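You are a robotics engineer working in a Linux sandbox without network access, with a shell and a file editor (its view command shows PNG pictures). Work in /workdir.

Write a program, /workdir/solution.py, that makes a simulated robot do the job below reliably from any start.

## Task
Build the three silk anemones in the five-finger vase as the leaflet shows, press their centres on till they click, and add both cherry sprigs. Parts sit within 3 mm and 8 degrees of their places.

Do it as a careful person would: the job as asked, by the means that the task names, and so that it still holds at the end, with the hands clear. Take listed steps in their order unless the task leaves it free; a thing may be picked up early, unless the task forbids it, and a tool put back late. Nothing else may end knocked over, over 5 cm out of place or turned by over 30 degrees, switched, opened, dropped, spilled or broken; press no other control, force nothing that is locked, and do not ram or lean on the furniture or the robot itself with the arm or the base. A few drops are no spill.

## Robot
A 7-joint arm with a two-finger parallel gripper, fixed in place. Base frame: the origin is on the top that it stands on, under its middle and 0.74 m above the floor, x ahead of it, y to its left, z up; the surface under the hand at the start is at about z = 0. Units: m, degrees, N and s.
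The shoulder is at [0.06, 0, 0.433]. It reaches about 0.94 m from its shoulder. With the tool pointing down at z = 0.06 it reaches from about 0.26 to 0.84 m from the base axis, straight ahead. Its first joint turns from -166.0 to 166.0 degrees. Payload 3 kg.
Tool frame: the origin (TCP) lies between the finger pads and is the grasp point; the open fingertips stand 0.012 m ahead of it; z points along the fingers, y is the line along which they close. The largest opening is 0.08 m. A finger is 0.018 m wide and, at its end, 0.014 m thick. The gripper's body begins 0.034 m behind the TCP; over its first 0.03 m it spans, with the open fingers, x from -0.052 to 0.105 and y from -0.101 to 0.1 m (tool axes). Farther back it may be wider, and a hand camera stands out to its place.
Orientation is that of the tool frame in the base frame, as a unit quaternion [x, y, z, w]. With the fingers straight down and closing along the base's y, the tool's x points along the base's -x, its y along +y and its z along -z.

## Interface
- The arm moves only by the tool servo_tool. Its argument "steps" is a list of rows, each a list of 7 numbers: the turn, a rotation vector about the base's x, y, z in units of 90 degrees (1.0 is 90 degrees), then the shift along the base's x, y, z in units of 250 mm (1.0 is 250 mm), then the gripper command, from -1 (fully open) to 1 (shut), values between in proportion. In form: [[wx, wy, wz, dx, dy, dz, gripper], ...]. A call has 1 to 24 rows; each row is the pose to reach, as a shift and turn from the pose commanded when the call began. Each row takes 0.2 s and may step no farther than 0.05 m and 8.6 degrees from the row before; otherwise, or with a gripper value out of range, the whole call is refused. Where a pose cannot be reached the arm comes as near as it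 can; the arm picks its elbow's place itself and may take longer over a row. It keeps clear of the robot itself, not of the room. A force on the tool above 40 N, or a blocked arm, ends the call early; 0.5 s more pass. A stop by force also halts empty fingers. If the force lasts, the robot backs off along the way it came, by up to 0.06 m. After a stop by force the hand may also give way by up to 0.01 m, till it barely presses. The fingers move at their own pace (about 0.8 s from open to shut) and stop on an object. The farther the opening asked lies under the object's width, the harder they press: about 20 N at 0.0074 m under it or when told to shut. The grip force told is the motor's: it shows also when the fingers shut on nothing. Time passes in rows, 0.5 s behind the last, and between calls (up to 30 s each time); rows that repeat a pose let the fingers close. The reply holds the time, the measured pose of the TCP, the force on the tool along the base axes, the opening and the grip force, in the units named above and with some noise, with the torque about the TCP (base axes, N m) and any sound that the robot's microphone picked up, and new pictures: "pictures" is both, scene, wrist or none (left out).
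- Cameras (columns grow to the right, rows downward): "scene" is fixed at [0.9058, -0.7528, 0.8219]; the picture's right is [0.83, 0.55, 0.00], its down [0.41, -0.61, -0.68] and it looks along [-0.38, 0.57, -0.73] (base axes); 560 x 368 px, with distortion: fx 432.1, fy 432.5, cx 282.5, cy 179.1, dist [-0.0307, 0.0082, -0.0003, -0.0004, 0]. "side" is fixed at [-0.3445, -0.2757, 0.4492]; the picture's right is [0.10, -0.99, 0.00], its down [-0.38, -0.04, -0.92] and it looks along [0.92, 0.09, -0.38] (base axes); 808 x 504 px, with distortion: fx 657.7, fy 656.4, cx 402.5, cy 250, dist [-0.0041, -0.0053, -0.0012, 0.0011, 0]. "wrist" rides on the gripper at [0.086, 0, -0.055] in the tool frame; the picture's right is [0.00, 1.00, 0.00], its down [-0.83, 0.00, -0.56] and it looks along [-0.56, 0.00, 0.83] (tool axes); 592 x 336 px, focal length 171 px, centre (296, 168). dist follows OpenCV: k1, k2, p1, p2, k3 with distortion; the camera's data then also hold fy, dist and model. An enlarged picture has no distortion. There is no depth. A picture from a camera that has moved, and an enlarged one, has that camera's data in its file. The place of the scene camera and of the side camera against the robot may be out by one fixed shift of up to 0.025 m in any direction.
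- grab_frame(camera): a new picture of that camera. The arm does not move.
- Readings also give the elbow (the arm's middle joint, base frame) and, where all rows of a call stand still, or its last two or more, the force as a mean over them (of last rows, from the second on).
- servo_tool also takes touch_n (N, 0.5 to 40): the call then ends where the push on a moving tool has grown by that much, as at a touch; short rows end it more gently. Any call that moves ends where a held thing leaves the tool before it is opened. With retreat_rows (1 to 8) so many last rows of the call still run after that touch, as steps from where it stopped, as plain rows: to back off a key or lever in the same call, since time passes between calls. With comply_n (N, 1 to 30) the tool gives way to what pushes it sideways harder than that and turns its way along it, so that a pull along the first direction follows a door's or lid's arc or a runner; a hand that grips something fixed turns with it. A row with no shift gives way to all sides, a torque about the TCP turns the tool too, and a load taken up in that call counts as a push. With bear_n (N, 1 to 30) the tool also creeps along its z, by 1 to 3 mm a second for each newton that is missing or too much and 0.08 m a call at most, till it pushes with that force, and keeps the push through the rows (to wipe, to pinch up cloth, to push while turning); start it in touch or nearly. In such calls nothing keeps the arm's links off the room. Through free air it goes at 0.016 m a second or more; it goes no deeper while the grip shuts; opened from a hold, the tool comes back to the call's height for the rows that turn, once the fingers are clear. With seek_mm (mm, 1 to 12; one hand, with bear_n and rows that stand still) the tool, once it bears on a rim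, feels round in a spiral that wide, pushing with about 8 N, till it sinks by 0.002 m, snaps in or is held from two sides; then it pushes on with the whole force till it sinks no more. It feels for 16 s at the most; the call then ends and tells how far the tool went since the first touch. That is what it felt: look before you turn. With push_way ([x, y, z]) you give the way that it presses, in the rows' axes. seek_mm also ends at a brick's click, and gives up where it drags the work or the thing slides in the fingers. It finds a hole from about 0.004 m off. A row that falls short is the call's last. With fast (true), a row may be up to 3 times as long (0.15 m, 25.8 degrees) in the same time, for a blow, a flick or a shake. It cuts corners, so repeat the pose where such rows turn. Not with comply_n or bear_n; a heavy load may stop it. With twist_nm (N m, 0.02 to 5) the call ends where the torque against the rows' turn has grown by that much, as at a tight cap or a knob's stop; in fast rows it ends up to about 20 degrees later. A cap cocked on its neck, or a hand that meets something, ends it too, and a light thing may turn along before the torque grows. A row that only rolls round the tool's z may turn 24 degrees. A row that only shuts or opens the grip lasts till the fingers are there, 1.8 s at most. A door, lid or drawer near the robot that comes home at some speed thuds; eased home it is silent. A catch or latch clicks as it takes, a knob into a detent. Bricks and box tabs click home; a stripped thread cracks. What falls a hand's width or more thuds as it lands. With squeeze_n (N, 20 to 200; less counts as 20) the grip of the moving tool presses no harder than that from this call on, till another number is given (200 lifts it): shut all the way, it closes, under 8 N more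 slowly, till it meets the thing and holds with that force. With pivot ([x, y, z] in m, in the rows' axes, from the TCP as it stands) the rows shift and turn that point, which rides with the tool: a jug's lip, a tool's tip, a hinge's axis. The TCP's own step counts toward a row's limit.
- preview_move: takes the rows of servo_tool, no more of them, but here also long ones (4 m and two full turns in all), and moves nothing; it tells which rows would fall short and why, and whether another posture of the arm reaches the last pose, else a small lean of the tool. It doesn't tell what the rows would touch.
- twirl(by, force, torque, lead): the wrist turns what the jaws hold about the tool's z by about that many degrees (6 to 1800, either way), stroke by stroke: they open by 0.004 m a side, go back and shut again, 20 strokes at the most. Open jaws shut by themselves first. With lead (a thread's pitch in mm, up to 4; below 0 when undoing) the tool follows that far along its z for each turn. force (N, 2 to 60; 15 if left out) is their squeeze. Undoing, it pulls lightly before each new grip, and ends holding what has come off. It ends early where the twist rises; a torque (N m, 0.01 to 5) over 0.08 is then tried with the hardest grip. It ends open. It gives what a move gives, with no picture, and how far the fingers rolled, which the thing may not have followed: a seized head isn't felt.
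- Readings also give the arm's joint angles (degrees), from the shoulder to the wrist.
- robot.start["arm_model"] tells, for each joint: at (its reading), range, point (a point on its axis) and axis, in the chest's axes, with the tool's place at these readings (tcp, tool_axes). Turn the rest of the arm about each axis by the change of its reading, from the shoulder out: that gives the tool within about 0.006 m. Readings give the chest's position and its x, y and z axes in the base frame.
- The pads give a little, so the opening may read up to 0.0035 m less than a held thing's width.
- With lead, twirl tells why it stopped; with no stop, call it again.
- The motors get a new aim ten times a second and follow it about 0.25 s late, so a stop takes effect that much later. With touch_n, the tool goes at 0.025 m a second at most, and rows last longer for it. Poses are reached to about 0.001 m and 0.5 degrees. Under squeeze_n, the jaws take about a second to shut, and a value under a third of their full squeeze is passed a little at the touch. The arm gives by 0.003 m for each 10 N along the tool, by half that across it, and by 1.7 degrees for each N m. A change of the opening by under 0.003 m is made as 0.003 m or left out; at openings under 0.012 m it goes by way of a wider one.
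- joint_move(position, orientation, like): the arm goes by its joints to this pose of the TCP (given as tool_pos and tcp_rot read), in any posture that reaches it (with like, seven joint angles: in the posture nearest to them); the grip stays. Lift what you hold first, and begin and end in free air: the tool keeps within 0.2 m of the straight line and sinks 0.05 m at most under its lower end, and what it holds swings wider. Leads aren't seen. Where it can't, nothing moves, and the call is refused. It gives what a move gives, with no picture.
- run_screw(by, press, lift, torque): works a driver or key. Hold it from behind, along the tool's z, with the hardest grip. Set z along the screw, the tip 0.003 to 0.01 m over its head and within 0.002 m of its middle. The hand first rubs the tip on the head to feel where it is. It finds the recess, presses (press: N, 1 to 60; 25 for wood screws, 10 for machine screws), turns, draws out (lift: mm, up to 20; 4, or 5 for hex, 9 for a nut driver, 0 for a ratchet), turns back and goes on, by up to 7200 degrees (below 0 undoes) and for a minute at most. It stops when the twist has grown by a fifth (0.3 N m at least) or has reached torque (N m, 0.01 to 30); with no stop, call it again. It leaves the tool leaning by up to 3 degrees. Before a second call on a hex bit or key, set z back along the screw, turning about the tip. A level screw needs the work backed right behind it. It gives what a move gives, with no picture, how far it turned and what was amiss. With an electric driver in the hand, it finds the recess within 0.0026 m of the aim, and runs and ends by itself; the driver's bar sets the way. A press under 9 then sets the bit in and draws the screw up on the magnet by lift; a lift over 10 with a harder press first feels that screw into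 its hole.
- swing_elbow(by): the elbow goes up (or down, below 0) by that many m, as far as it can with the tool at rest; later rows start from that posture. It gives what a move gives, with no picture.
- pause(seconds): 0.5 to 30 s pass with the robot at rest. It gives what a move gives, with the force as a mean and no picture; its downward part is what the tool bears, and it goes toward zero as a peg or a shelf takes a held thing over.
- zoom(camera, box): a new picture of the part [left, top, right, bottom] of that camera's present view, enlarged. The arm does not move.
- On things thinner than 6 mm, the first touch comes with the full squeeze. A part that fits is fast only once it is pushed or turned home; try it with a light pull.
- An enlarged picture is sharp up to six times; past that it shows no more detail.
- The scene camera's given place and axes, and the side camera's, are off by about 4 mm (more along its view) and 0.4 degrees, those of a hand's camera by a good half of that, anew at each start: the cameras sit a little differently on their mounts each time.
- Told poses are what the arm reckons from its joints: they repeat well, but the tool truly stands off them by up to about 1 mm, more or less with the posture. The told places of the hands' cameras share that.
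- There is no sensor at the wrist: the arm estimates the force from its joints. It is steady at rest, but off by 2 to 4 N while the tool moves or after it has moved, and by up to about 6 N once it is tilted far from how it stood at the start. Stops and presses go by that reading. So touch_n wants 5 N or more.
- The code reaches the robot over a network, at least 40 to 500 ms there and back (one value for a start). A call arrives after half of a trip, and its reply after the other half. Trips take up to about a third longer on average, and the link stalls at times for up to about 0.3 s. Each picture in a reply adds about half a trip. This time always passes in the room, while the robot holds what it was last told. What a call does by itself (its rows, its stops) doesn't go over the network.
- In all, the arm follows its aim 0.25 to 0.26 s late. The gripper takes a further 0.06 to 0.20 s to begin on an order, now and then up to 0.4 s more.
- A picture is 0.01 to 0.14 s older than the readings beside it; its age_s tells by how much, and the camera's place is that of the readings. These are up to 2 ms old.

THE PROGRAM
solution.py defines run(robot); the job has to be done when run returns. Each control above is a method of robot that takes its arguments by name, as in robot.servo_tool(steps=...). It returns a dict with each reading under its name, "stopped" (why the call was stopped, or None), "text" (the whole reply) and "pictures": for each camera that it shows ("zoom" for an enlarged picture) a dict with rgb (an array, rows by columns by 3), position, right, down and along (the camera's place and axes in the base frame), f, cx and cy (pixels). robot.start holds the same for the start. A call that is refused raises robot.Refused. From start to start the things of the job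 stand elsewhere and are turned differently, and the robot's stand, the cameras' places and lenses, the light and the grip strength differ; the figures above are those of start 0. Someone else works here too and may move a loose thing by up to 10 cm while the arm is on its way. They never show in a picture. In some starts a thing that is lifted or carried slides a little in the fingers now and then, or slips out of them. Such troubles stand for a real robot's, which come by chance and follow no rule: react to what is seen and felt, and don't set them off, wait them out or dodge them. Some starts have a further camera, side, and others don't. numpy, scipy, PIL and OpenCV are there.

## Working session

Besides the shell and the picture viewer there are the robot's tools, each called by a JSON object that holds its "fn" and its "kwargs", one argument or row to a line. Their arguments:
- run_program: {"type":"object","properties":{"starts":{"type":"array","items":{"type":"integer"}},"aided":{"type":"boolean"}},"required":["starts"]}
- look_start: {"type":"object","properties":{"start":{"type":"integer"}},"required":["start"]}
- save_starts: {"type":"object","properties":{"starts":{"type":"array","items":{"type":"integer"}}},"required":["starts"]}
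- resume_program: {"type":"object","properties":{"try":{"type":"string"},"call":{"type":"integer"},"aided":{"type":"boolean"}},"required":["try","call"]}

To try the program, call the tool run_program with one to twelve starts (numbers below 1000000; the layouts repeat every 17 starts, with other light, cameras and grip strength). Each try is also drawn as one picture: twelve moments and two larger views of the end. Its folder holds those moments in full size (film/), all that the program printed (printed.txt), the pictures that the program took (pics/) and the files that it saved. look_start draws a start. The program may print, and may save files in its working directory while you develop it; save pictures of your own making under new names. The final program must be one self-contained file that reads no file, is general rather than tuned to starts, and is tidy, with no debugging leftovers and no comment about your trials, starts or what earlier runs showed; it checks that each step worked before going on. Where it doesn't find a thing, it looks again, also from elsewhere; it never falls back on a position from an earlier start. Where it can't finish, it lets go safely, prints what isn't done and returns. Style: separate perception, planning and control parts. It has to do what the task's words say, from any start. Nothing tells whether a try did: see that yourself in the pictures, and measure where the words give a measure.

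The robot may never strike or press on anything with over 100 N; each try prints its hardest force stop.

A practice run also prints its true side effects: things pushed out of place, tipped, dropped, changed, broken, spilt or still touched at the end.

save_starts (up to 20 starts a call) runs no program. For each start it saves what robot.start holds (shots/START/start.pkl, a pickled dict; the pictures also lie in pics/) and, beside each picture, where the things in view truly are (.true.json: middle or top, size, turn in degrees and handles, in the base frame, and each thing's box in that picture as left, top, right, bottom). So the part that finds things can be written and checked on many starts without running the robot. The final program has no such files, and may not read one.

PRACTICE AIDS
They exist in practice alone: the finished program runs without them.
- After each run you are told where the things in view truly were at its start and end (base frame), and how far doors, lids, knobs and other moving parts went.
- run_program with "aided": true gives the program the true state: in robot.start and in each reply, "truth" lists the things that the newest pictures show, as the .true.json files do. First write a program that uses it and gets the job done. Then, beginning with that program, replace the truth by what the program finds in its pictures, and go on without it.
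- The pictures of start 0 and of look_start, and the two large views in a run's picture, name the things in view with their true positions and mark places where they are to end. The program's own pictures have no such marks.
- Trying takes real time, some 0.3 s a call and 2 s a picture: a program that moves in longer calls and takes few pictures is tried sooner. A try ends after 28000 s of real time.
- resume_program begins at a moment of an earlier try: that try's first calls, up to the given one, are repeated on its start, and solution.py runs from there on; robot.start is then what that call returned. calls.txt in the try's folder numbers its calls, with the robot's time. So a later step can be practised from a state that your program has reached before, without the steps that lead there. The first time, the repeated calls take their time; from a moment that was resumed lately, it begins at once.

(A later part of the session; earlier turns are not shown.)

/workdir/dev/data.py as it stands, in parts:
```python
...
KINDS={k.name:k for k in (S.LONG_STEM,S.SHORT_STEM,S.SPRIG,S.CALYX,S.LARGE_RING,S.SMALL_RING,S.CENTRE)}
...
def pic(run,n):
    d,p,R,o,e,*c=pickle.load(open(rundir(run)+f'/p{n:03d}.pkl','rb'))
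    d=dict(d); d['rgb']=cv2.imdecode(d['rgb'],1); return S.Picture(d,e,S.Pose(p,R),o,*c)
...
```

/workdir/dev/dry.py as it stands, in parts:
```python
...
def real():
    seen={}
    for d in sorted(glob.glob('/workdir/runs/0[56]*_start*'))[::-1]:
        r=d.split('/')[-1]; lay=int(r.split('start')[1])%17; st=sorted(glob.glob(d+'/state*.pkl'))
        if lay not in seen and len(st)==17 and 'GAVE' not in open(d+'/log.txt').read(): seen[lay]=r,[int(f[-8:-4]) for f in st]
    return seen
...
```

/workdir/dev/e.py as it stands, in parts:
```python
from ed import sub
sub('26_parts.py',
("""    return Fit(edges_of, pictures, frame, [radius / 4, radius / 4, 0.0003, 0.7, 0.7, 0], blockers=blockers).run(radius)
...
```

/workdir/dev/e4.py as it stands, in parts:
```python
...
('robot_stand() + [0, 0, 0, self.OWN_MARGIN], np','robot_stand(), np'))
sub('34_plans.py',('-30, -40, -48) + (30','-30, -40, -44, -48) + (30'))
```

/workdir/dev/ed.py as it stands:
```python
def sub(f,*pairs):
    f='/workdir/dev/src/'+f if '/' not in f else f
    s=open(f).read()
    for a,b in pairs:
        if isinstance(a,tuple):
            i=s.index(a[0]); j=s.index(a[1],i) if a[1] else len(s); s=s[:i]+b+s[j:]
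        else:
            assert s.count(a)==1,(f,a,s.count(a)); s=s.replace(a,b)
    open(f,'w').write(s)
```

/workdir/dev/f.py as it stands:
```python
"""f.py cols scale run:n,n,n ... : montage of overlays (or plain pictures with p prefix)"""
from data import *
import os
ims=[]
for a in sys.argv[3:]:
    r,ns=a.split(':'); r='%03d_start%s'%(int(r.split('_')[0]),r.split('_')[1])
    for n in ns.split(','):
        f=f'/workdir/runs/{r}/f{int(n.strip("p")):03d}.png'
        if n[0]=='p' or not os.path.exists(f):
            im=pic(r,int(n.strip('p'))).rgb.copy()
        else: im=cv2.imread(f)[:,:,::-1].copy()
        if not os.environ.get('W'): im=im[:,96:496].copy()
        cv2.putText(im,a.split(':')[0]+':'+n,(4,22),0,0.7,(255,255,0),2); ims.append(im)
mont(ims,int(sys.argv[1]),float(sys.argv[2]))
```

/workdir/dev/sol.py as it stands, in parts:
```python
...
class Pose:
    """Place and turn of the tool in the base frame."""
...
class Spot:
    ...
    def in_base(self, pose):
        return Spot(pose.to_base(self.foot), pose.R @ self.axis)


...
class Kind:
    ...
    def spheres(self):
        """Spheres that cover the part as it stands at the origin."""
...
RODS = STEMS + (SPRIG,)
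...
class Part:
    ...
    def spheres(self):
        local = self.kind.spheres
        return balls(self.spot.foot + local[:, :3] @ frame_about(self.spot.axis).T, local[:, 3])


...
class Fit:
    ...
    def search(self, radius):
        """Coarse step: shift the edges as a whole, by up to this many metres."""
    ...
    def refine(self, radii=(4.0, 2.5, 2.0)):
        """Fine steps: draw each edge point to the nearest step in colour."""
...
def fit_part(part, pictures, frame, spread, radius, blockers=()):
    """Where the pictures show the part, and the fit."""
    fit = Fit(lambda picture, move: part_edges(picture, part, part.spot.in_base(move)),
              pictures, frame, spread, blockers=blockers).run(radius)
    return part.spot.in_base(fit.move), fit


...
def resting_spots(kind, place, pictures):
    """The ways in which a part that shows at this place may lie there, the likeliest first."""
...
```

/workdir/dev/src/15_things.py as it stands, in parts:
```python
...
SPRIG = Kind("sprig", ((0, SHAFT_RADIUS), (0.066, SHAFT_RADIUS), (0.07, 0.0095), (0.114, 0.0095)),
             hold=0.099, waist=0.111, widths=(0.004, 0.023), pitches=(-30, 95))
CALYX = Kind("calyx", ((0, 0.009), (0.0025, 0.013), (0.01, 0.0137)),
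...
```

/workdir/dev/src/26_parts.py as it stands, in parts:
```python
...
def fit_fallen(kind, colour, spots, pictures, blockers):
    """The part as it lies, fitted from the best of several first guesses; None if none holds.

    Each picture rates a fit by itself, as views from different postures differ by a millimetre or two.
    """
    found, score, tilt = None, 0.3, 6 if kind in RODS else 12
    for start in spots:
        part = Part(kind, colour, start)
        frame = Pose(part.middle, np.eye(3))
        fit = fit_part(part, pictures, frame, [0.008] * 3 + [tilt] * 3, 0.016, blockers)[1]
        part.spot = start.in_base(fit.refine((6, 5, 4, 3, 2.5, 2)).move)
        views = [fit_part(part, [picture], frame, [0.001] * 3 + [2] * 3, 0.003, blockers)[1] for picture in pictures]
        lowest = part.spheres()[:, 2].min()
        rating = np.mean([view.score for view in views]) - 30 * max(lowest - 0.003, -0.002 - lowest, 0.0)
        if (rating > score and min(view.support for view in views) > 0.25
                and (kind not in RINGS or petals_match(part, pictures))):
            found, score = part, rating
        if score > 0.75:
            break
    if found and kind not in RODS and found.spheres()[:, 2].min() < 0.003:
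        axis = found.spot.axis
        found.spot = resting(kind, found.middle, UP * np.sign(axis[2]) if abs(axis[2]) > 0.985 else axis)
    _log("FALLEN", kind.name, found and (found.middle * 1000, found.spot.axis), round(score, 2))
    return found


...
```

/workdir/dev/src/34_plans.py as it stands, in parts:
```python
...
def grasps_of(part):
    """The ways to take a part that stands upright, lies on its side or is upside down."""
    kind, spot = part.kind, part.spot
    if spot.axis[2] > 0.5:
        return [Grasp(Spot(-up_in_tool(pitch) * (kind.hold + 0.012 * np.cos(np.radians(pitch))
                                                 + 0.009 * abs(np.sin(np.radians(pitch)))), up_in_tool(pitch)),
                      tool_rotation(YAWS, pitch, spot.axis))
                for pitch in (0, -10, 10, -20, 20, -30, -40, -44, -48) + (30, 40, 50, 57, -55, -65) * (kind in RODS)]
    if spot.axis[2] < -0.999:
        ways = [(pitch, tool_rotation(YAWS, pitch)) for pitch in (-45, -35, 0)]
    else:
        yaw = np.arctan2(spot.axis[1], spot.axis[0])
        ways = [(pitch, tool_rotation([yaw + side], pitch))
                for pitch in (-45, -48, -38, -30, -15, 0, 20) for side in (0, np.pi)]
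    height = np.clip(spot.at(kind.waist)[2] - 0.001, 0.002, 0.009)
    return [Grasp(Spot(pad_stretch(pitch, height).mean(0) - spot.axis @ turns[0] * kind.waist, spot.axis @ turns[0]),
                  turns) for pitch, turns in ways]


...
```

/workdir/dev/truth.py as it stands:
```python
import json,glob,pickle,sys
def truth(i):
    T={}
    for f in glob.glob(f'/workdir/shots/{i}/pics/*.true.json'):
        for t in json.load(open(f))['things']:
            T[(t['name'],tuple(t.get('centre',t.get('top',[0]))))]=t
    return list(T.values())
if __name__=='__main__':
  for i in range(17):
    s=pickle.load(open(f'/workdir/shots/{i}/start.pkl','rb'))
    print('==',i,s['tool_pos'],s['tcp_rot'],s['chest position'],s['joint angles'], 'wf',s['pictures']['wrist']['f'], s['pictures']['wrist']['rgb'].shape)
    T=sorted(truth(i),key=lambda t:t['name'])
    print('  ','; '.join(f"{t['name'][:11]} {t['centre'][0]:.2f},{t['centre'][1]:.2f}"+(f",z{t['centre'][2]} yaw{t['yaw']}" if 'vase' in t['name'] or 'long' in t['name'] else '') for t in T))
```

View /workdir/dev/m.png

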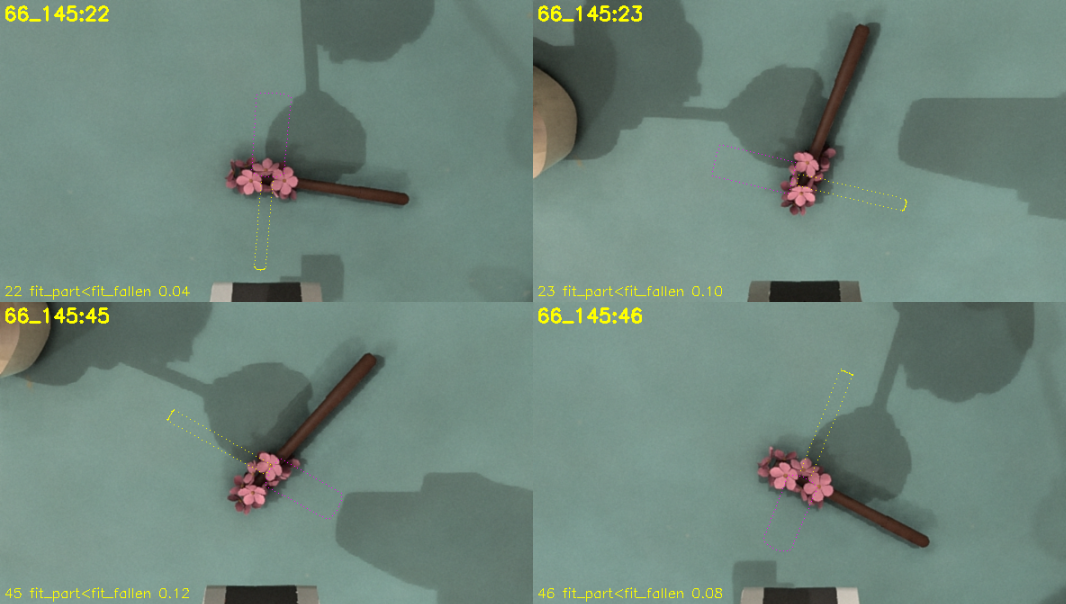

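```bash
cd /workdir/dev; export OMP_NUM_THREADS=1 OPENBLAS_NUM_THREADS=1; cat > t_fal.py <<'E'
from data import *
import re,os
np.set_printoptions(precision=2,suppress=True,linewidth=200); S._log=lambda *a:None
cases=[]
for d in sorted(glob.glob('/workdir/runs/0[3-9]*_start*')):
    L=open(d+'/log.txt').read().split('\n') if os.path.exists(d+'/log.txt') else []; place=ids=None
    for l in L:
        m=re.search(r'examine \[(.*?)\]',l)
        if m: place=np.array(m[1].split(),float)/1e3; ids=None
        m=re.search(r'fit_fallen \[(\d+), (\d+)\]',l)
        if m: ids=int(m[1]),int(m[2])
        m=re.search(r'FALLEN (sprig|long stem|short stem) (.*)',l)
        if m and ids and place is not None: cases.append((d.split('/')[-1],m[1],place,ids,re.sub(r'array|\s+',' ',m[2])))
print(len(cases))
def ff(kind,colour,spots,pictures,spread,search):
    found,score=None,0.3
    for start in spots:
        part=S.Part(kind,colour,start); frame=S.Pose(part.middle,np.eye(3))
        fit=S.fit_part(part,pictures,frame,spread,search)[1]
        part.spot=start.in_base(fit.refine((6,5,4,3,2.5,2)).move)
        views=[S.fit_part(part,[p],frame,[0.001]*3+[2]*3,0.003)[1] for p in pictures]
        lowest=part.spheres()[:,2].min()
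        rating=np.mean([v.score for v in views])-30*max(lowest-0.003,-0.002-lowest,0.0)
        if rating>score and min(v.support for v in views)>0.25: found,score=part,rating
        if score>0.75: break
    return '%s %s %.2f'%(found and (found.middle*1e3).round(1),found and round(found.spot.axis[2],2),score)
for run,k,place,ids,old in cases[int(sys.argv[1])::2]:
    kind=KINDS[k]; ps=[pic(run,i) for i in ids]; spots=S.resting_spots(kind,place,ps)
    print(run,k,ids,'|',ff(kind,'',spots,ps,[0.008]*3+[6]*3,0.016),'|',ff(kind,'',spots,ps,[0.008,0.008,0.001,1.5,1.5,6],0.016),flush=True)
E
(timeout 500 python3 t_fal.py 0 > a.txt & timeout 500 python3 t_fal.py 1 > b.txt; wait); cat a.txt b.txt | sort
```

```text
030_start25 sprig (389, 390) | None None 0.30 | None None 0.30
053_start99 sprig (138, 139) | [ 551.6 -262.4    5.7] -0.03 0.79 | [ 551.6 -262.5    6.1] -0.02 0.81
053_start99 sprig (145, 146) | [ 572.2 -259.8    6.4] -0.02 0.81 | [ 572.2 -259.8    6.5] -0.02 0.81
053_start99 sprig (152, 153) | [ 583.2 -238.2   10.5] 0.02 0.64 | [ 583.4 -237.3    7.7] -0.01 0.64
053_start99 sprig (159, 160) | [ 571.  -258.3    4.8] -0.04 0.74 | [ 571.  -258.5    5.7] -0.02 0.80
053_start99 sprig (166, 167) | [ 576.1 -255.9    6. ] -0.03 0.78 | [ 576.1 -256.     6.3] -0.02 0.79
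053_start99 sprig (173, 174) | [ 574.4 -259.4    6.6] -0.02 0.86 | [ 574.4 -259.4    6.5] -0.01 0.86
053_start99 sprig (180, 181) | [ 573.  -260.3    6.2] -0.03 0.80 | [ 572.9 -260.3    6.4] -0.02 0.83
053_start99 sprig (187, 188) | [ 640.5 -277.4    8.3] 0.03 0.84 | [ 640.8 -277.     6.7] -0.0 0.85
053_start99 sprig (194, 195) | [ 641.4 -259.5    6.8] -0.02 0.58 | [ 641.5 -259.4    6.5] -0.01 0.58
053_start99 sprig (201, 202) | [ 641.2 -248.8    7.4] -0.01 0.60 | [ 641.3 -248.7    7.2] -0.01 0.59
053_start99 sprig (208, 209) | [ 644.3 -258.8    7.4] 0.01 0.68 | [ 643.9 -258.8    7. ] -0.01 0.68
053_start99 sprig (215, 216) | [ 642.  -248.5    7.6] 0.0 0.56 | [ 641.9 -248.5    7.3] -0.01 0.55
056_start116 short stem (92, 93) | None None 0.30 | None None 0.30
056_start116 sprig (172, 173) | [ 720.4 -200.3   12.8] 0.08 0.81 | [ 722.6 -200.8    6.9] -0.02 0.84
056_start116 sprig (180, 181) | [ 233.7 -301.6   12.1] 0.06 0.81 | [ 234.1 -302.2    8.7] -0.01 0.88
056_start116 sprig (199, 200) | [ 586.3 -239.3    8.7] -0.0 0.75 | [ 586.3 -239.4    8.2] -0.02 0.75
056_start116 sprig (218, 219) | [ 675.5 -187.7    8.1] -0.02 0.76 | [ 675.5 -187.5    7.7] -0.02 0.77
056_start116 sprig (225, 226) | [ 675.  -184.7    8.4] -0.02 0.78 | [ 675.1 -184.5    8. ] -0.02 0.77
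063_start133 sprig (155, 156) | [ 564.3 -224.9    8. ] -0.0 0.84 | [ 564.3 -224.9    7.8] -0.01 0.82
063_start133 sprig (162, 163) | [ 586.2 -219.9    7.2] 0.0 0.86 | [ 586.3 -219.9    6.9] -0.01 0.87
063_start133 sprig (169, 170) | [ 586.6 -221.1    7.3] 0.0 0.83 | [ 586.7 -221.1    7.1] -0.0 0.87
063_start133 sprig (176, 177) | [ 602.3 -212.8    7.9] 0.01 0.87 | [ 602.4 -212.7    7.6] -0.0 0.87
063_start133 sprig (183, 184) | [ 593.7 -215.6    7. ] -0.0 0.86 | [ 593.7 -215.6    6.8] -0.01 0.87
063_start133 sprig (190, 191) | [ 594.8 -215.4   10. ] 0.07 0.92 | [ 595.8 -215.     6.7] 0.01 0.93
063_start133 sprig (197, 198) | [ 593.5 -216.2    7. ] 0.01 0.85 | [ 593.6 -216.2    6.7] 0.0 0.85
063_start133 sprig (204, 205) | [ 585.5 -232.4    7.2] -0.0 0.84 | [ 585.5 -232.3    6.9] -0.01 0.81
066_start145 sprig (14, 15) | [ 677.8 -228.9   10.6] 0.07 0.89 | [ 679.1 -229.     6.7] -0.0 0.87
066_start145 sprig (22, 23) | None None 0.30 | [ 689.5 -229.8    7.7] -0.02 0.68
066_start145 sprig (45, 46) | [ 697.5 -226.7   -2.4] 0.04 0.54 | [ 694.9 -227.1    5.2] 0.01 0.76
066_start145 sprig (6, 7) | [ 646.6 -133.     8. ] 0.01 0.75 | [ 647.3 -133.6    7.6] -0.0 0.78
31
31
```

```bash
cd /workdir/dev; python3 - <<'E'
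from ed import sub
sub('26_parts.py',
('''    found, score, tilt = None, 0.3, 6 if kind in RODS else 12
    for start in spots:
''','''    found, score = None, 0.3
    spreads = [[0.008, 0.008, 0.001, 1.5, 1.5, 6], [0.008] * 3 + [6] * 3] if kind in RODS else [[0.008] * 3 + [12] * 3]
    for spread, start in product(spreads, spots):
'''),
('frame, [0.008] * 3 + [tilt] * 3, 0.016, blockers)','frame, spread, 0.016, blockers)'),
('if found and kind not in RODS and found.spheres()','if found and found.spheres()'))
E
python3 mkres.py 065_start145 594 1 dev/exp_lay.py
```

```text
(no output)
```

{"fn": "resume_program", "kwargs": {
  "try": "065_start145",
  "call": 594,
  "aided": true
}}

```text
start 145: the program ran to its end; ended at 1367 s after 265 calls; force stops 0; side effects: none; picture: runs/067_start145/film.png
truly, at the start (base frame, m): five-finger vase middle [0.439, -0.241, 0.04], turned -9.0 degrees; short flower stem middle [0.092, -0.161, 0.065], turned -1.0 degrees; calyx middle [0.285, -0.36, 0.005], turned 35.0 degrees; large petal ring middle [0.672, -0.285, 0.009], turned 131.0 degrees; small petal ring middle [0.796, -0.104, 0.008], turned 151.0 degrees; long flower stem middle [0.224, -0.163, 0.083], turned -1.0 degrees; calyx middle [0.284, -0.303, 0.005], turned 5.0 degrees; large petal ring middle [0.79, -0.262, 0.009], turned -111.0 degrees; small petal ring middle [0.576, -0.402, 0.008], turned -72.0 degrees; short flower stem middle [0.136, -0.161, 0.065], turned -1.0 degrees; calyx middle [0.339, -0.116, 0.005], turned 26.0 degrees; large petal ring middle [0.393, -0.367, 0.009], turned -87.0 degrees; small petal ring middle [0.423, -0.075, 0.008], turned -43.0 degrees; cherry blossom sprig middle [0.268, -0.164, 0.063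], turned -1.0 degrees; cherry blossom sprig middle [0.18, -0.162, 0.063], turned -1.0 degrees; flower centre middle [0.233, -0.03, 0.01], turned -40.0 degrees
truly, at the end (base frame, m): five-finger vase middle [0.439, -0.241, 0.04], turned -9.0 degrees; short flower stem middle [0.53, -0.256, 0.106], turned 58.0 degrees; large petal ring middle [0.545, -0.258, 0.155], turned 128.0 degrees; small petal ring middle [0.546, -0.259, 0.158], turned 106.0 degrees; long flower stem middle [0.439, -0.241, 0.126], turned -2.0 degrees; calyx middle [0.541, -0.257, 0.142], turned 16.0 degrees; large petal ring middle [0.439, -0.241, 0.196], turned -113.0 degrees; small petal ring middle [0.439, -0.241, 0.199], turned -54.0 degrees; short flower stem middle [0.347, -0.226, 0.106], turned -9.0 degrees; calyx middle [0.439, -0.242, 0.182], turned -3.0 degrees; large petal ring middle [0.332, -0.224, 0.155], turned -39.0 degrees; small petal ring middle [0.331, -0.224, 0.158], turned -56.0 degrees; cherry blossom sprig middle [0.393, -0.234, 0.105], turned 81.0 degrees; cherry blossom sprig middle [0.484, -0.248, 0.105], turned 17.0 degrees; flower centre middle [0.439, -0.241, 0.206], turned -118.0 degrees; flower centre middle [0.329, -0.224, 0.165], turned -69.0 degrees
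Done: three anemones and two sprigs stand in the vase.
```

```bash
cd /workdir/dev; grep -v "fit_fallen\|fit_part<fit_[fh]\|<listcomp\|examine\|find" ../runs/067_start145/log.txt | cut -c1-160 | head -70
```

```text
[594]    ~ 5.69 times; it has an f, cx and cy of its own F [ 0.7 -1.  -0.4]
[594] pick sprig [ 267.42 -160.39    6.  ] pitch -10 cost 4.45 q [-27.   5.   5. 166. 113.   2.  56.]
[599]   fit fit_part<fit_at [1] sup 0.74 vis 0.65 [-1.18 -3.66  0.01] [-0.12 -0.05  0.  ]
[602]   fit fit_part<fit_at [2] sup 0.75 vis 0.80 [-0.12  0.34  0.  ] [ 0.18 -0.37  0.  ]
[608] pick -> w 17.9 held [-20.32  -0.09 111.05] [ 0.17 -0.   -0.98]
[608] set_down !! sprig
[642] FALLEN sprig (array([ 645.32, -133.26,    9.48]), array([ 0.76, -0.65,  0.  ])) 0.75
[642] EXP 60 0.01 -35 miss 0.8039522516214777 opening 0.06756921938165304
[642] pick sprig [602.14 -96.06   9.38] pitch 70 cost 0.51 q [-25.  45.  11. 116.  30.  25.  56.]
[645]   fit fit_part<fit_at [8] sup 0.68 vis 1.22 [ 0.63  0.51 -0.01] [ 0.    0.   -0.71]
[648]   fit fit_part<fit_at [9] sup 0.62 vis 1.08 [-0.03  0.99  0.02] [0.   0.   0.97]
[654] pick -> w 6.6 held [9.22 0.   8.98] [-0.94  0.   -0.34]
[655] EXP pic 10 F [-0.6  0.2 -1.8]
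[655] set_down !! sprig
[675] FALLEN sprig (array([ 680.98, -228.65,    9.5 ]), array([-0.11, -0.99,  0.  ])) 0.66
[675] EXP 40 0.06 0 miss 0.025039895809226036 opening 0.05694112964556801
[675] pick sprig [ 687.09 -171.98    9.48] pitch -90 cost 0.48 q [-13.  55.  -8.  94.  13.  32. -72.]
[679]   fit fit_part<fit_at [16] sup 0.94 vis 1.20 [-0.24 -2.47 -0.01] [ 0.    0.   -0.33]
[682]   fit fit_part<fit_at [17] sup 0.75 vis 0.64 [-0.96 -0.38 -0.01] [ 0.    0.   -0.51]
[685] pick -> w 17.9 held [-60.4    0.     3.44] [ 1. -0. -0.]
[686] EXP pic 18 F [ 0.2 -0.6 -0.8]
[686] set_down !! sprig
[704] FALLEN sprig (array([ 690.18, -218.37,   10.08]), array([ 0.11, -0.99, -0.01])) 0.7
[704] EXP 60 0.035 -48 miss 0.7327463750777008 opening 0.06756921938165304
[704] pick sprig [ 683.9  -161.72   10.65] pitch -126 cost 0.29 q [ -6.  70.  -6.  61. -20.  75. -36.]
[707]   fit fit_part<fit_at [24] sup 0.76 vis 1.30 [-4.39 -3.13 -0.03] [0.   0.   0.04]
[710]   fit fit_part<fit_at [25] sup 0.61 vis 1.30 [-0.11 -1.46 -0.03] [0.  0.  0.7]
[716] pick -> w 6.6 held [-29.55  -0.   -15.55] [ 0.8  -0.    0.59]
[717] EXP pic 26 F [-0.8 -0.6  0.8]
[717] set_down !! sprig
[739] FALLEN sprig (array([ 628.99, -195.62,   10.  ]), array([ 0.01, -1.  , -0.01])) 0.85
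[739] EXP 40 0.105 -20 miss 0.023154322472438954 opening 0.05694112964556801
[739] pick sprig [ 628.65 -138.62   10.49] pitch -111 cost 0.85 q [-16.  52.  -3.  98. -25.  41. -48.]
[743]   fit fit_part<fit_at [32] sup 0.73 vis 0.23 [-0.8   0.64 -0.01] [0.   0.   0.59]
[746]   fit fit_part<fit_at [33] sup 0.68 vis 0.11 [-0.3   0.02 -0.  ] [ 0.    0.   -0.15]
[749] pick -> w 16.8 held [-97.46   0.   -30.15] [ 0.94 -0.    0.35]
[750] EXP pic 34 F [ 0.5  0.2 -0.4]
[750] set_down !! sprig
[773] FALLEN sprig (array([ 601.17, -122.63,    9.96]), array([ 0.52, -0.85, -0.01])) 0.82
[773] EXP 0 0.01 0 miss 1.0919750410609685 opening 0.035
[773] pick sprig [571.28 -74.1   10.42] pitch 70 cost 1.21 q [-16.  43.   3. 115.  20.  38.  28.]
[776]   fit fit_part<fit_at [40] sup 0.78 vis 1.17 [-0.24  0.5  -0.  ] [ 0.    0.   -0.31]
[779]   fit fit_part<fit_at [41] sup 0.67 vis 1.11 [-0.76 -0.   -0.01] [ 0.    0.   -0.77]
[782] pick -> w 6.6 held [9.27 0.   8.78] [-0.94 -0.   -0.33]
[783] EXP pic 42 F [-0.8 -0.9 -0.6]
[783] set_down !! sprig
[804] FALLEN sprig (array([ 682.12, -216.19,    9.74]), array([-0.17, -0.99, -0.  ])) 0.73
[804] do_step 3 sprig pink cpu 36
[804] pick sprig [ 691.78 -160.02    9.98] pitch 45 cost 0.86 q [-40.  70.   7.  66.  35.  71.  44.]
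[809]   fit fit_part<fit_at [48] sup 0.68 vis 1.27 [-0.77 -1.68  0.  ] [0.   0.   0.14]
[812]   fit fit_part<fit_at [49] sup 0.65 vis 1.30 [-0.13 -0.4  -0.  ] [ 0.   0.  -0.1]
[815] pick -> w 16.8 held [75.51 -0.38 84.24] [-0.71  0.   -0.71]
[837] measure_held -> 0.4 w 16.8 held [75.64 -0.07 84.28] [-0.71 -0.   -0.71]
[838]   fit fit_mouth<measure_entry [51] sup 0.89 vis 1.00 [0.97 0.18 0.04] [0. 0. 0.]
[842] SHOWN 1.0 0.3333333333333333
[843] DEPTH sprig 3 12.4 12.3
[844] SHOWN 1.0 0.0
[847] !! sees_home false
[848] !! release Missing the sprig isn't where it should be
```

```bash
cd /workdir/dev; tail -8 ../runs/067_start145/log.txt | cut -c1-200; W=1 python3 f.py 3 0.7 67_145:50,p52,p53,p54,p55,p56
```

```text
[837]   fit fit_part<fit_held_rod [50] sup 0.87 vis 0.59 [0.11 0.03 0.06] [-0.19  0.01  0.  ]
[837] measure_held -> 0.4 w 16.8 held [75.64 -0.07 84.28] [-0.71 -0.   -0.71]
[838]   fit fit_mouth<measure_entry [51] sup 0.89 vis 1.00 [0.97 0.18 0.04] [0. 0. 0.]
[842] SHOWN 1.0 0.3333333333333333
[843] DEPTH sprig 3 12.4 12.3
[844] SHOWN 1.0 0.0
[847] !! sees_home false
[848] !! release Missing the sprig isn't where it should be
```

View /workdir/dev/m.png

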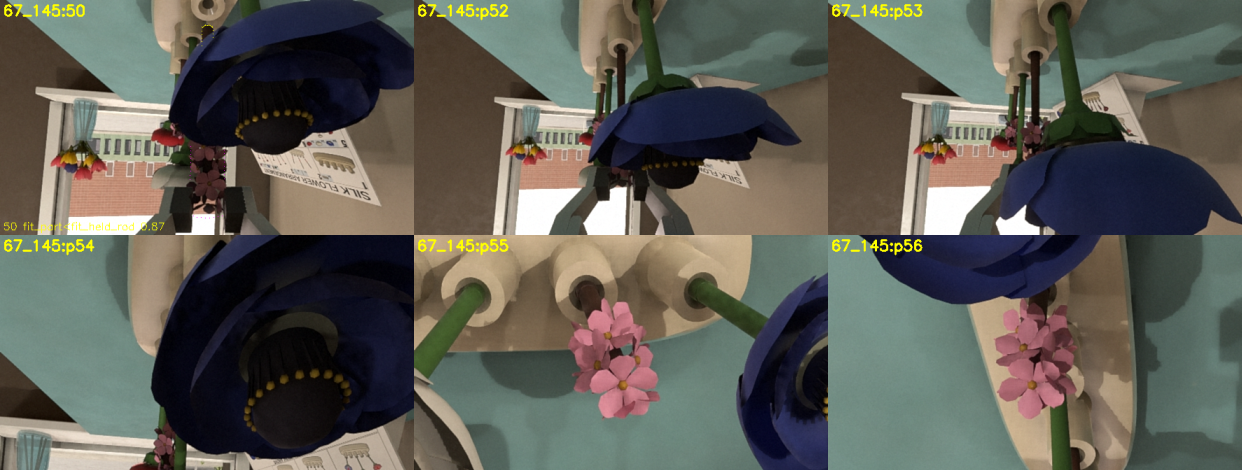

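```bash
cd /workdir/dev; python3 - <<'E'
from ed import sub
sub('15_things.py',('waist=0.111','waist=0.112'))
sub('34_plans.py',('for pitch in (-45, -48, -38, -30, -15, 0, 20) for side','for pitch in (-45, -48, -51, -38, -30, -15, 0, 20) for side'))
E
./build.sh dev/dbg.py; cat mc.py; cat mc3.py | head -40; sed -n '/^class CarryPlanner/,$p' src/30_kinematics.py
```

```text
"""mc.py seed n : moved parts that can't be taken"""
import sys,glob,re,pickle,time,numpy as np
from data import *
from scipy.spatial.distance import cdist
S._log=lambda *a:None
RUNS=['023_start19','023_start23','023_start24','023_start27','023_start29','023_start30','023_start31','034_start17','034_start18','034_start25','034_start28','040_start20','040_start21','040_start22','040_start26','040_start32','040_start33']
def case(run,call,place=None):
    j=job(run,call); step=next(s for s in S.STEPS if not j.placed(s)); st=j.scene.stock(step.kind,step.colour)
    part=st[0]
    if place is not None: part.spot=S.Spot(np.array([*place,0.]),S.UP)
    return j,step,part
def ways(j,step,part):
    if j.choose(step,[part])[1]: return 'direct'
    for name,f in (('shift',S.grasps_of),('edge',S.edge_grasps_of)):
        if any(j.plan_grasp(part,g) for g in f(part)): return name
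    return 'NONE'
if __name__=='__main__':
    rnd=np.random.default_rng(int(sys.argv[1])); cnt={}; bad=[]
    for k in range(int(sys.argv[2])):
        run=rnd.choice(RUNS); calls=[int(f[-8:-4]) for f in sorted(glob.glob(f'/workdir/runs/{run}/state*.pkl'))][3:15]
        call=int(rnd.choice(calls))
        try: j,step,part=case(run,call)
        except Exception as e: continue
        if part.sunk: continue
        sp=np.vstack([j.scene.spheres([part]),S.robot_stand()]); sp=sp[sp[:,2]-sp[:,3]<0.02]
        for _ in range(50):
            p=part.spot.foot+S.heading(rnd.uniform(0,6.28))*rnd.uniform(0.03,0.1)
            if (np.linalg.norm(sp[:,:2]-p[:2],axis=1)-sp[:,3]).min()>part.kind.radius+0.005 and j.scene.table.room(p)>0.05: break
        else: continue
        part.spot=S.Spot(p*[1,1,0],S.UP); w=ways(j,step,part); cnt[w]=cnt.get(w,0)+1
        if w=='NONE':
            bad.append((str(run),call,p[:2].round(4).tolist()))
            print(run,call,step,p[:2].round(3),'vase',j.scene.vase.local(p)[:2].round(3),'rack',j.scene.rack.local(p)[:2].round(3),'reach %.2f'%np.linalg.norm(p-j.mover.kin.shoulder),flush=True)
    print(cnt); pickle.dump(bad,open(f'bad{sys.argv[1]}.pkl','wb'))
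"""centres that have rolled against the vase or the rack"""
from mc import *
rnd=np.random.default_rng(int(sys.argv[1])); cnt={}
for k in range(int(sys.argv[2])):
    run=rnd.choice(RUNS); calls=[int(f[-8:-4]) for f in sorted(glob.glob(f'/workdir/runs/{run}/state*.pkl'))][12:15]
    if not calls: continue
    j,step,part=case(run,int(rnd.choice(calls)))
    if part.kind is not S.CENTRE: continue
    which=rnd.choice(['vase','vase','rack']); fx=getattr(j.scene,which); a=rnd.uniform(-1,1); side=rnd.choice([-1,1])
    if which=='vase':
        th=rnd.uniform(0,6.28); n=2.6; loc=np.array([(0.11+0.009)*np.sign(np.cos(th))*abs(np.cos(th))**(2/n),(0.038+0.009)*np.sign(np.sin(th))*abs(np.sin(th))**(2/n),0])
    else: loc=np.array([a*0.11,side*(0.022+0.011),0])
    p=fx.place(loc); part.spot=S.resting(S.CENTRE,p,S.heading(rnd.uniform(0,6.28)))
    t=time.time(); w=ways(j,step,part); cnt[which,w]=cnt.get((which,w),0)+1
    print(run,which,loc[:2].round(3),p[:2].round(2),w,round(time.time()-t,1),flush=True)
print(cnt)
class CarryPlanner(PathPlanner):
    """A way on which a load comes to little harm if it drops: low, over free table and in short, slow hops."""

    HOP = 0.04

    def _places(self, q):
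        tool = self.kin.forward(q)
        return tool.p + tool.R @ self.load.held.foot

    def _lengths(self, nodes):
        places = self._places(np.linspace(nodes[:, None], nodes, 7))
        runs = np.linalg.norm(np.diff(places, axis=0), axis=-1)
        return super()._lengths(nodes) + 60 * np.sum(runs * self.space.hazard((places[1:] + places[:-1]) / 2), 0)

    def _sheltered(self):
        """Postures beside the straight way, most of them nearer to the table's middle."""
        table, ends, found = self.space.table, self._places(self.ends), []
        low, high = np.sort(ends[:, 2])
        for share in (0.0, 0.25, 0.5, 0.75, 1.0):
            q, place = (pair[0] + share * (pair[1] - pair[0]) for pair in (self.ends, ends))
            R, inward = self.kin.forward(q).R, -np.sign(table.local(place)[1]) * table.across
            for aside, height in product((-0.07, 0.0, 0.08, 0.16), (low, (low + high) / 2, high + 0.01, high + 0.1)):
                target = place * [1, 1, 0] + inward * aside + UP * height
                found += self._nearest(Pose(target - R @ self.load.held.foot, R), q)
        return found

    def _way(self, trail):
        way = super()._way(trail)
        if way is None or np.linalg.norm(np.subtract(*self._places(self.ends))) < 2 * self.HOP:
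            return way
        way, random = self._shortest(way[1:-1] + self._sheltered()) or way, np.random.default_rng(0)
        for _ in range(4):
            q = np.concatenate([np.linspace(a, b, 10) for a, b in zip(way, way[1:])])
            hazard = self.space.hazard(self._places(q))
            if hazard.max() < hazard[[0, -1]].max() + 0.15:
                break
            beside = q[random.choice(len(q), 80, p=hazard / hazard.sum())] + random.normal(0, 0.12, (80, 7))
            way = self._shortest(way[1:-1] + list(np.clip(beside, *self.limits))) or way
        return way

    def _hops(self, a, b):
        run = np.linalg.norm(np.diff(self._places(np.linspace(a, b, 9)), axis=0), axis=1).sum()
        q = np.linspace(a, b, int(run / self.HOP) + 2)
        return [hop for a, b in zip(q, q[1:]) for hop in PathPlanner._hops(self, a, b)]


def find_way(space, opening, load, start, goal, trail):
    for margin in (0.022, 0.008):
        way = (CarryPlanner if load else PathPlanner)(space, opening, load, start, goal, margin).plan(trail)
        if way:
            return way
    return None
```

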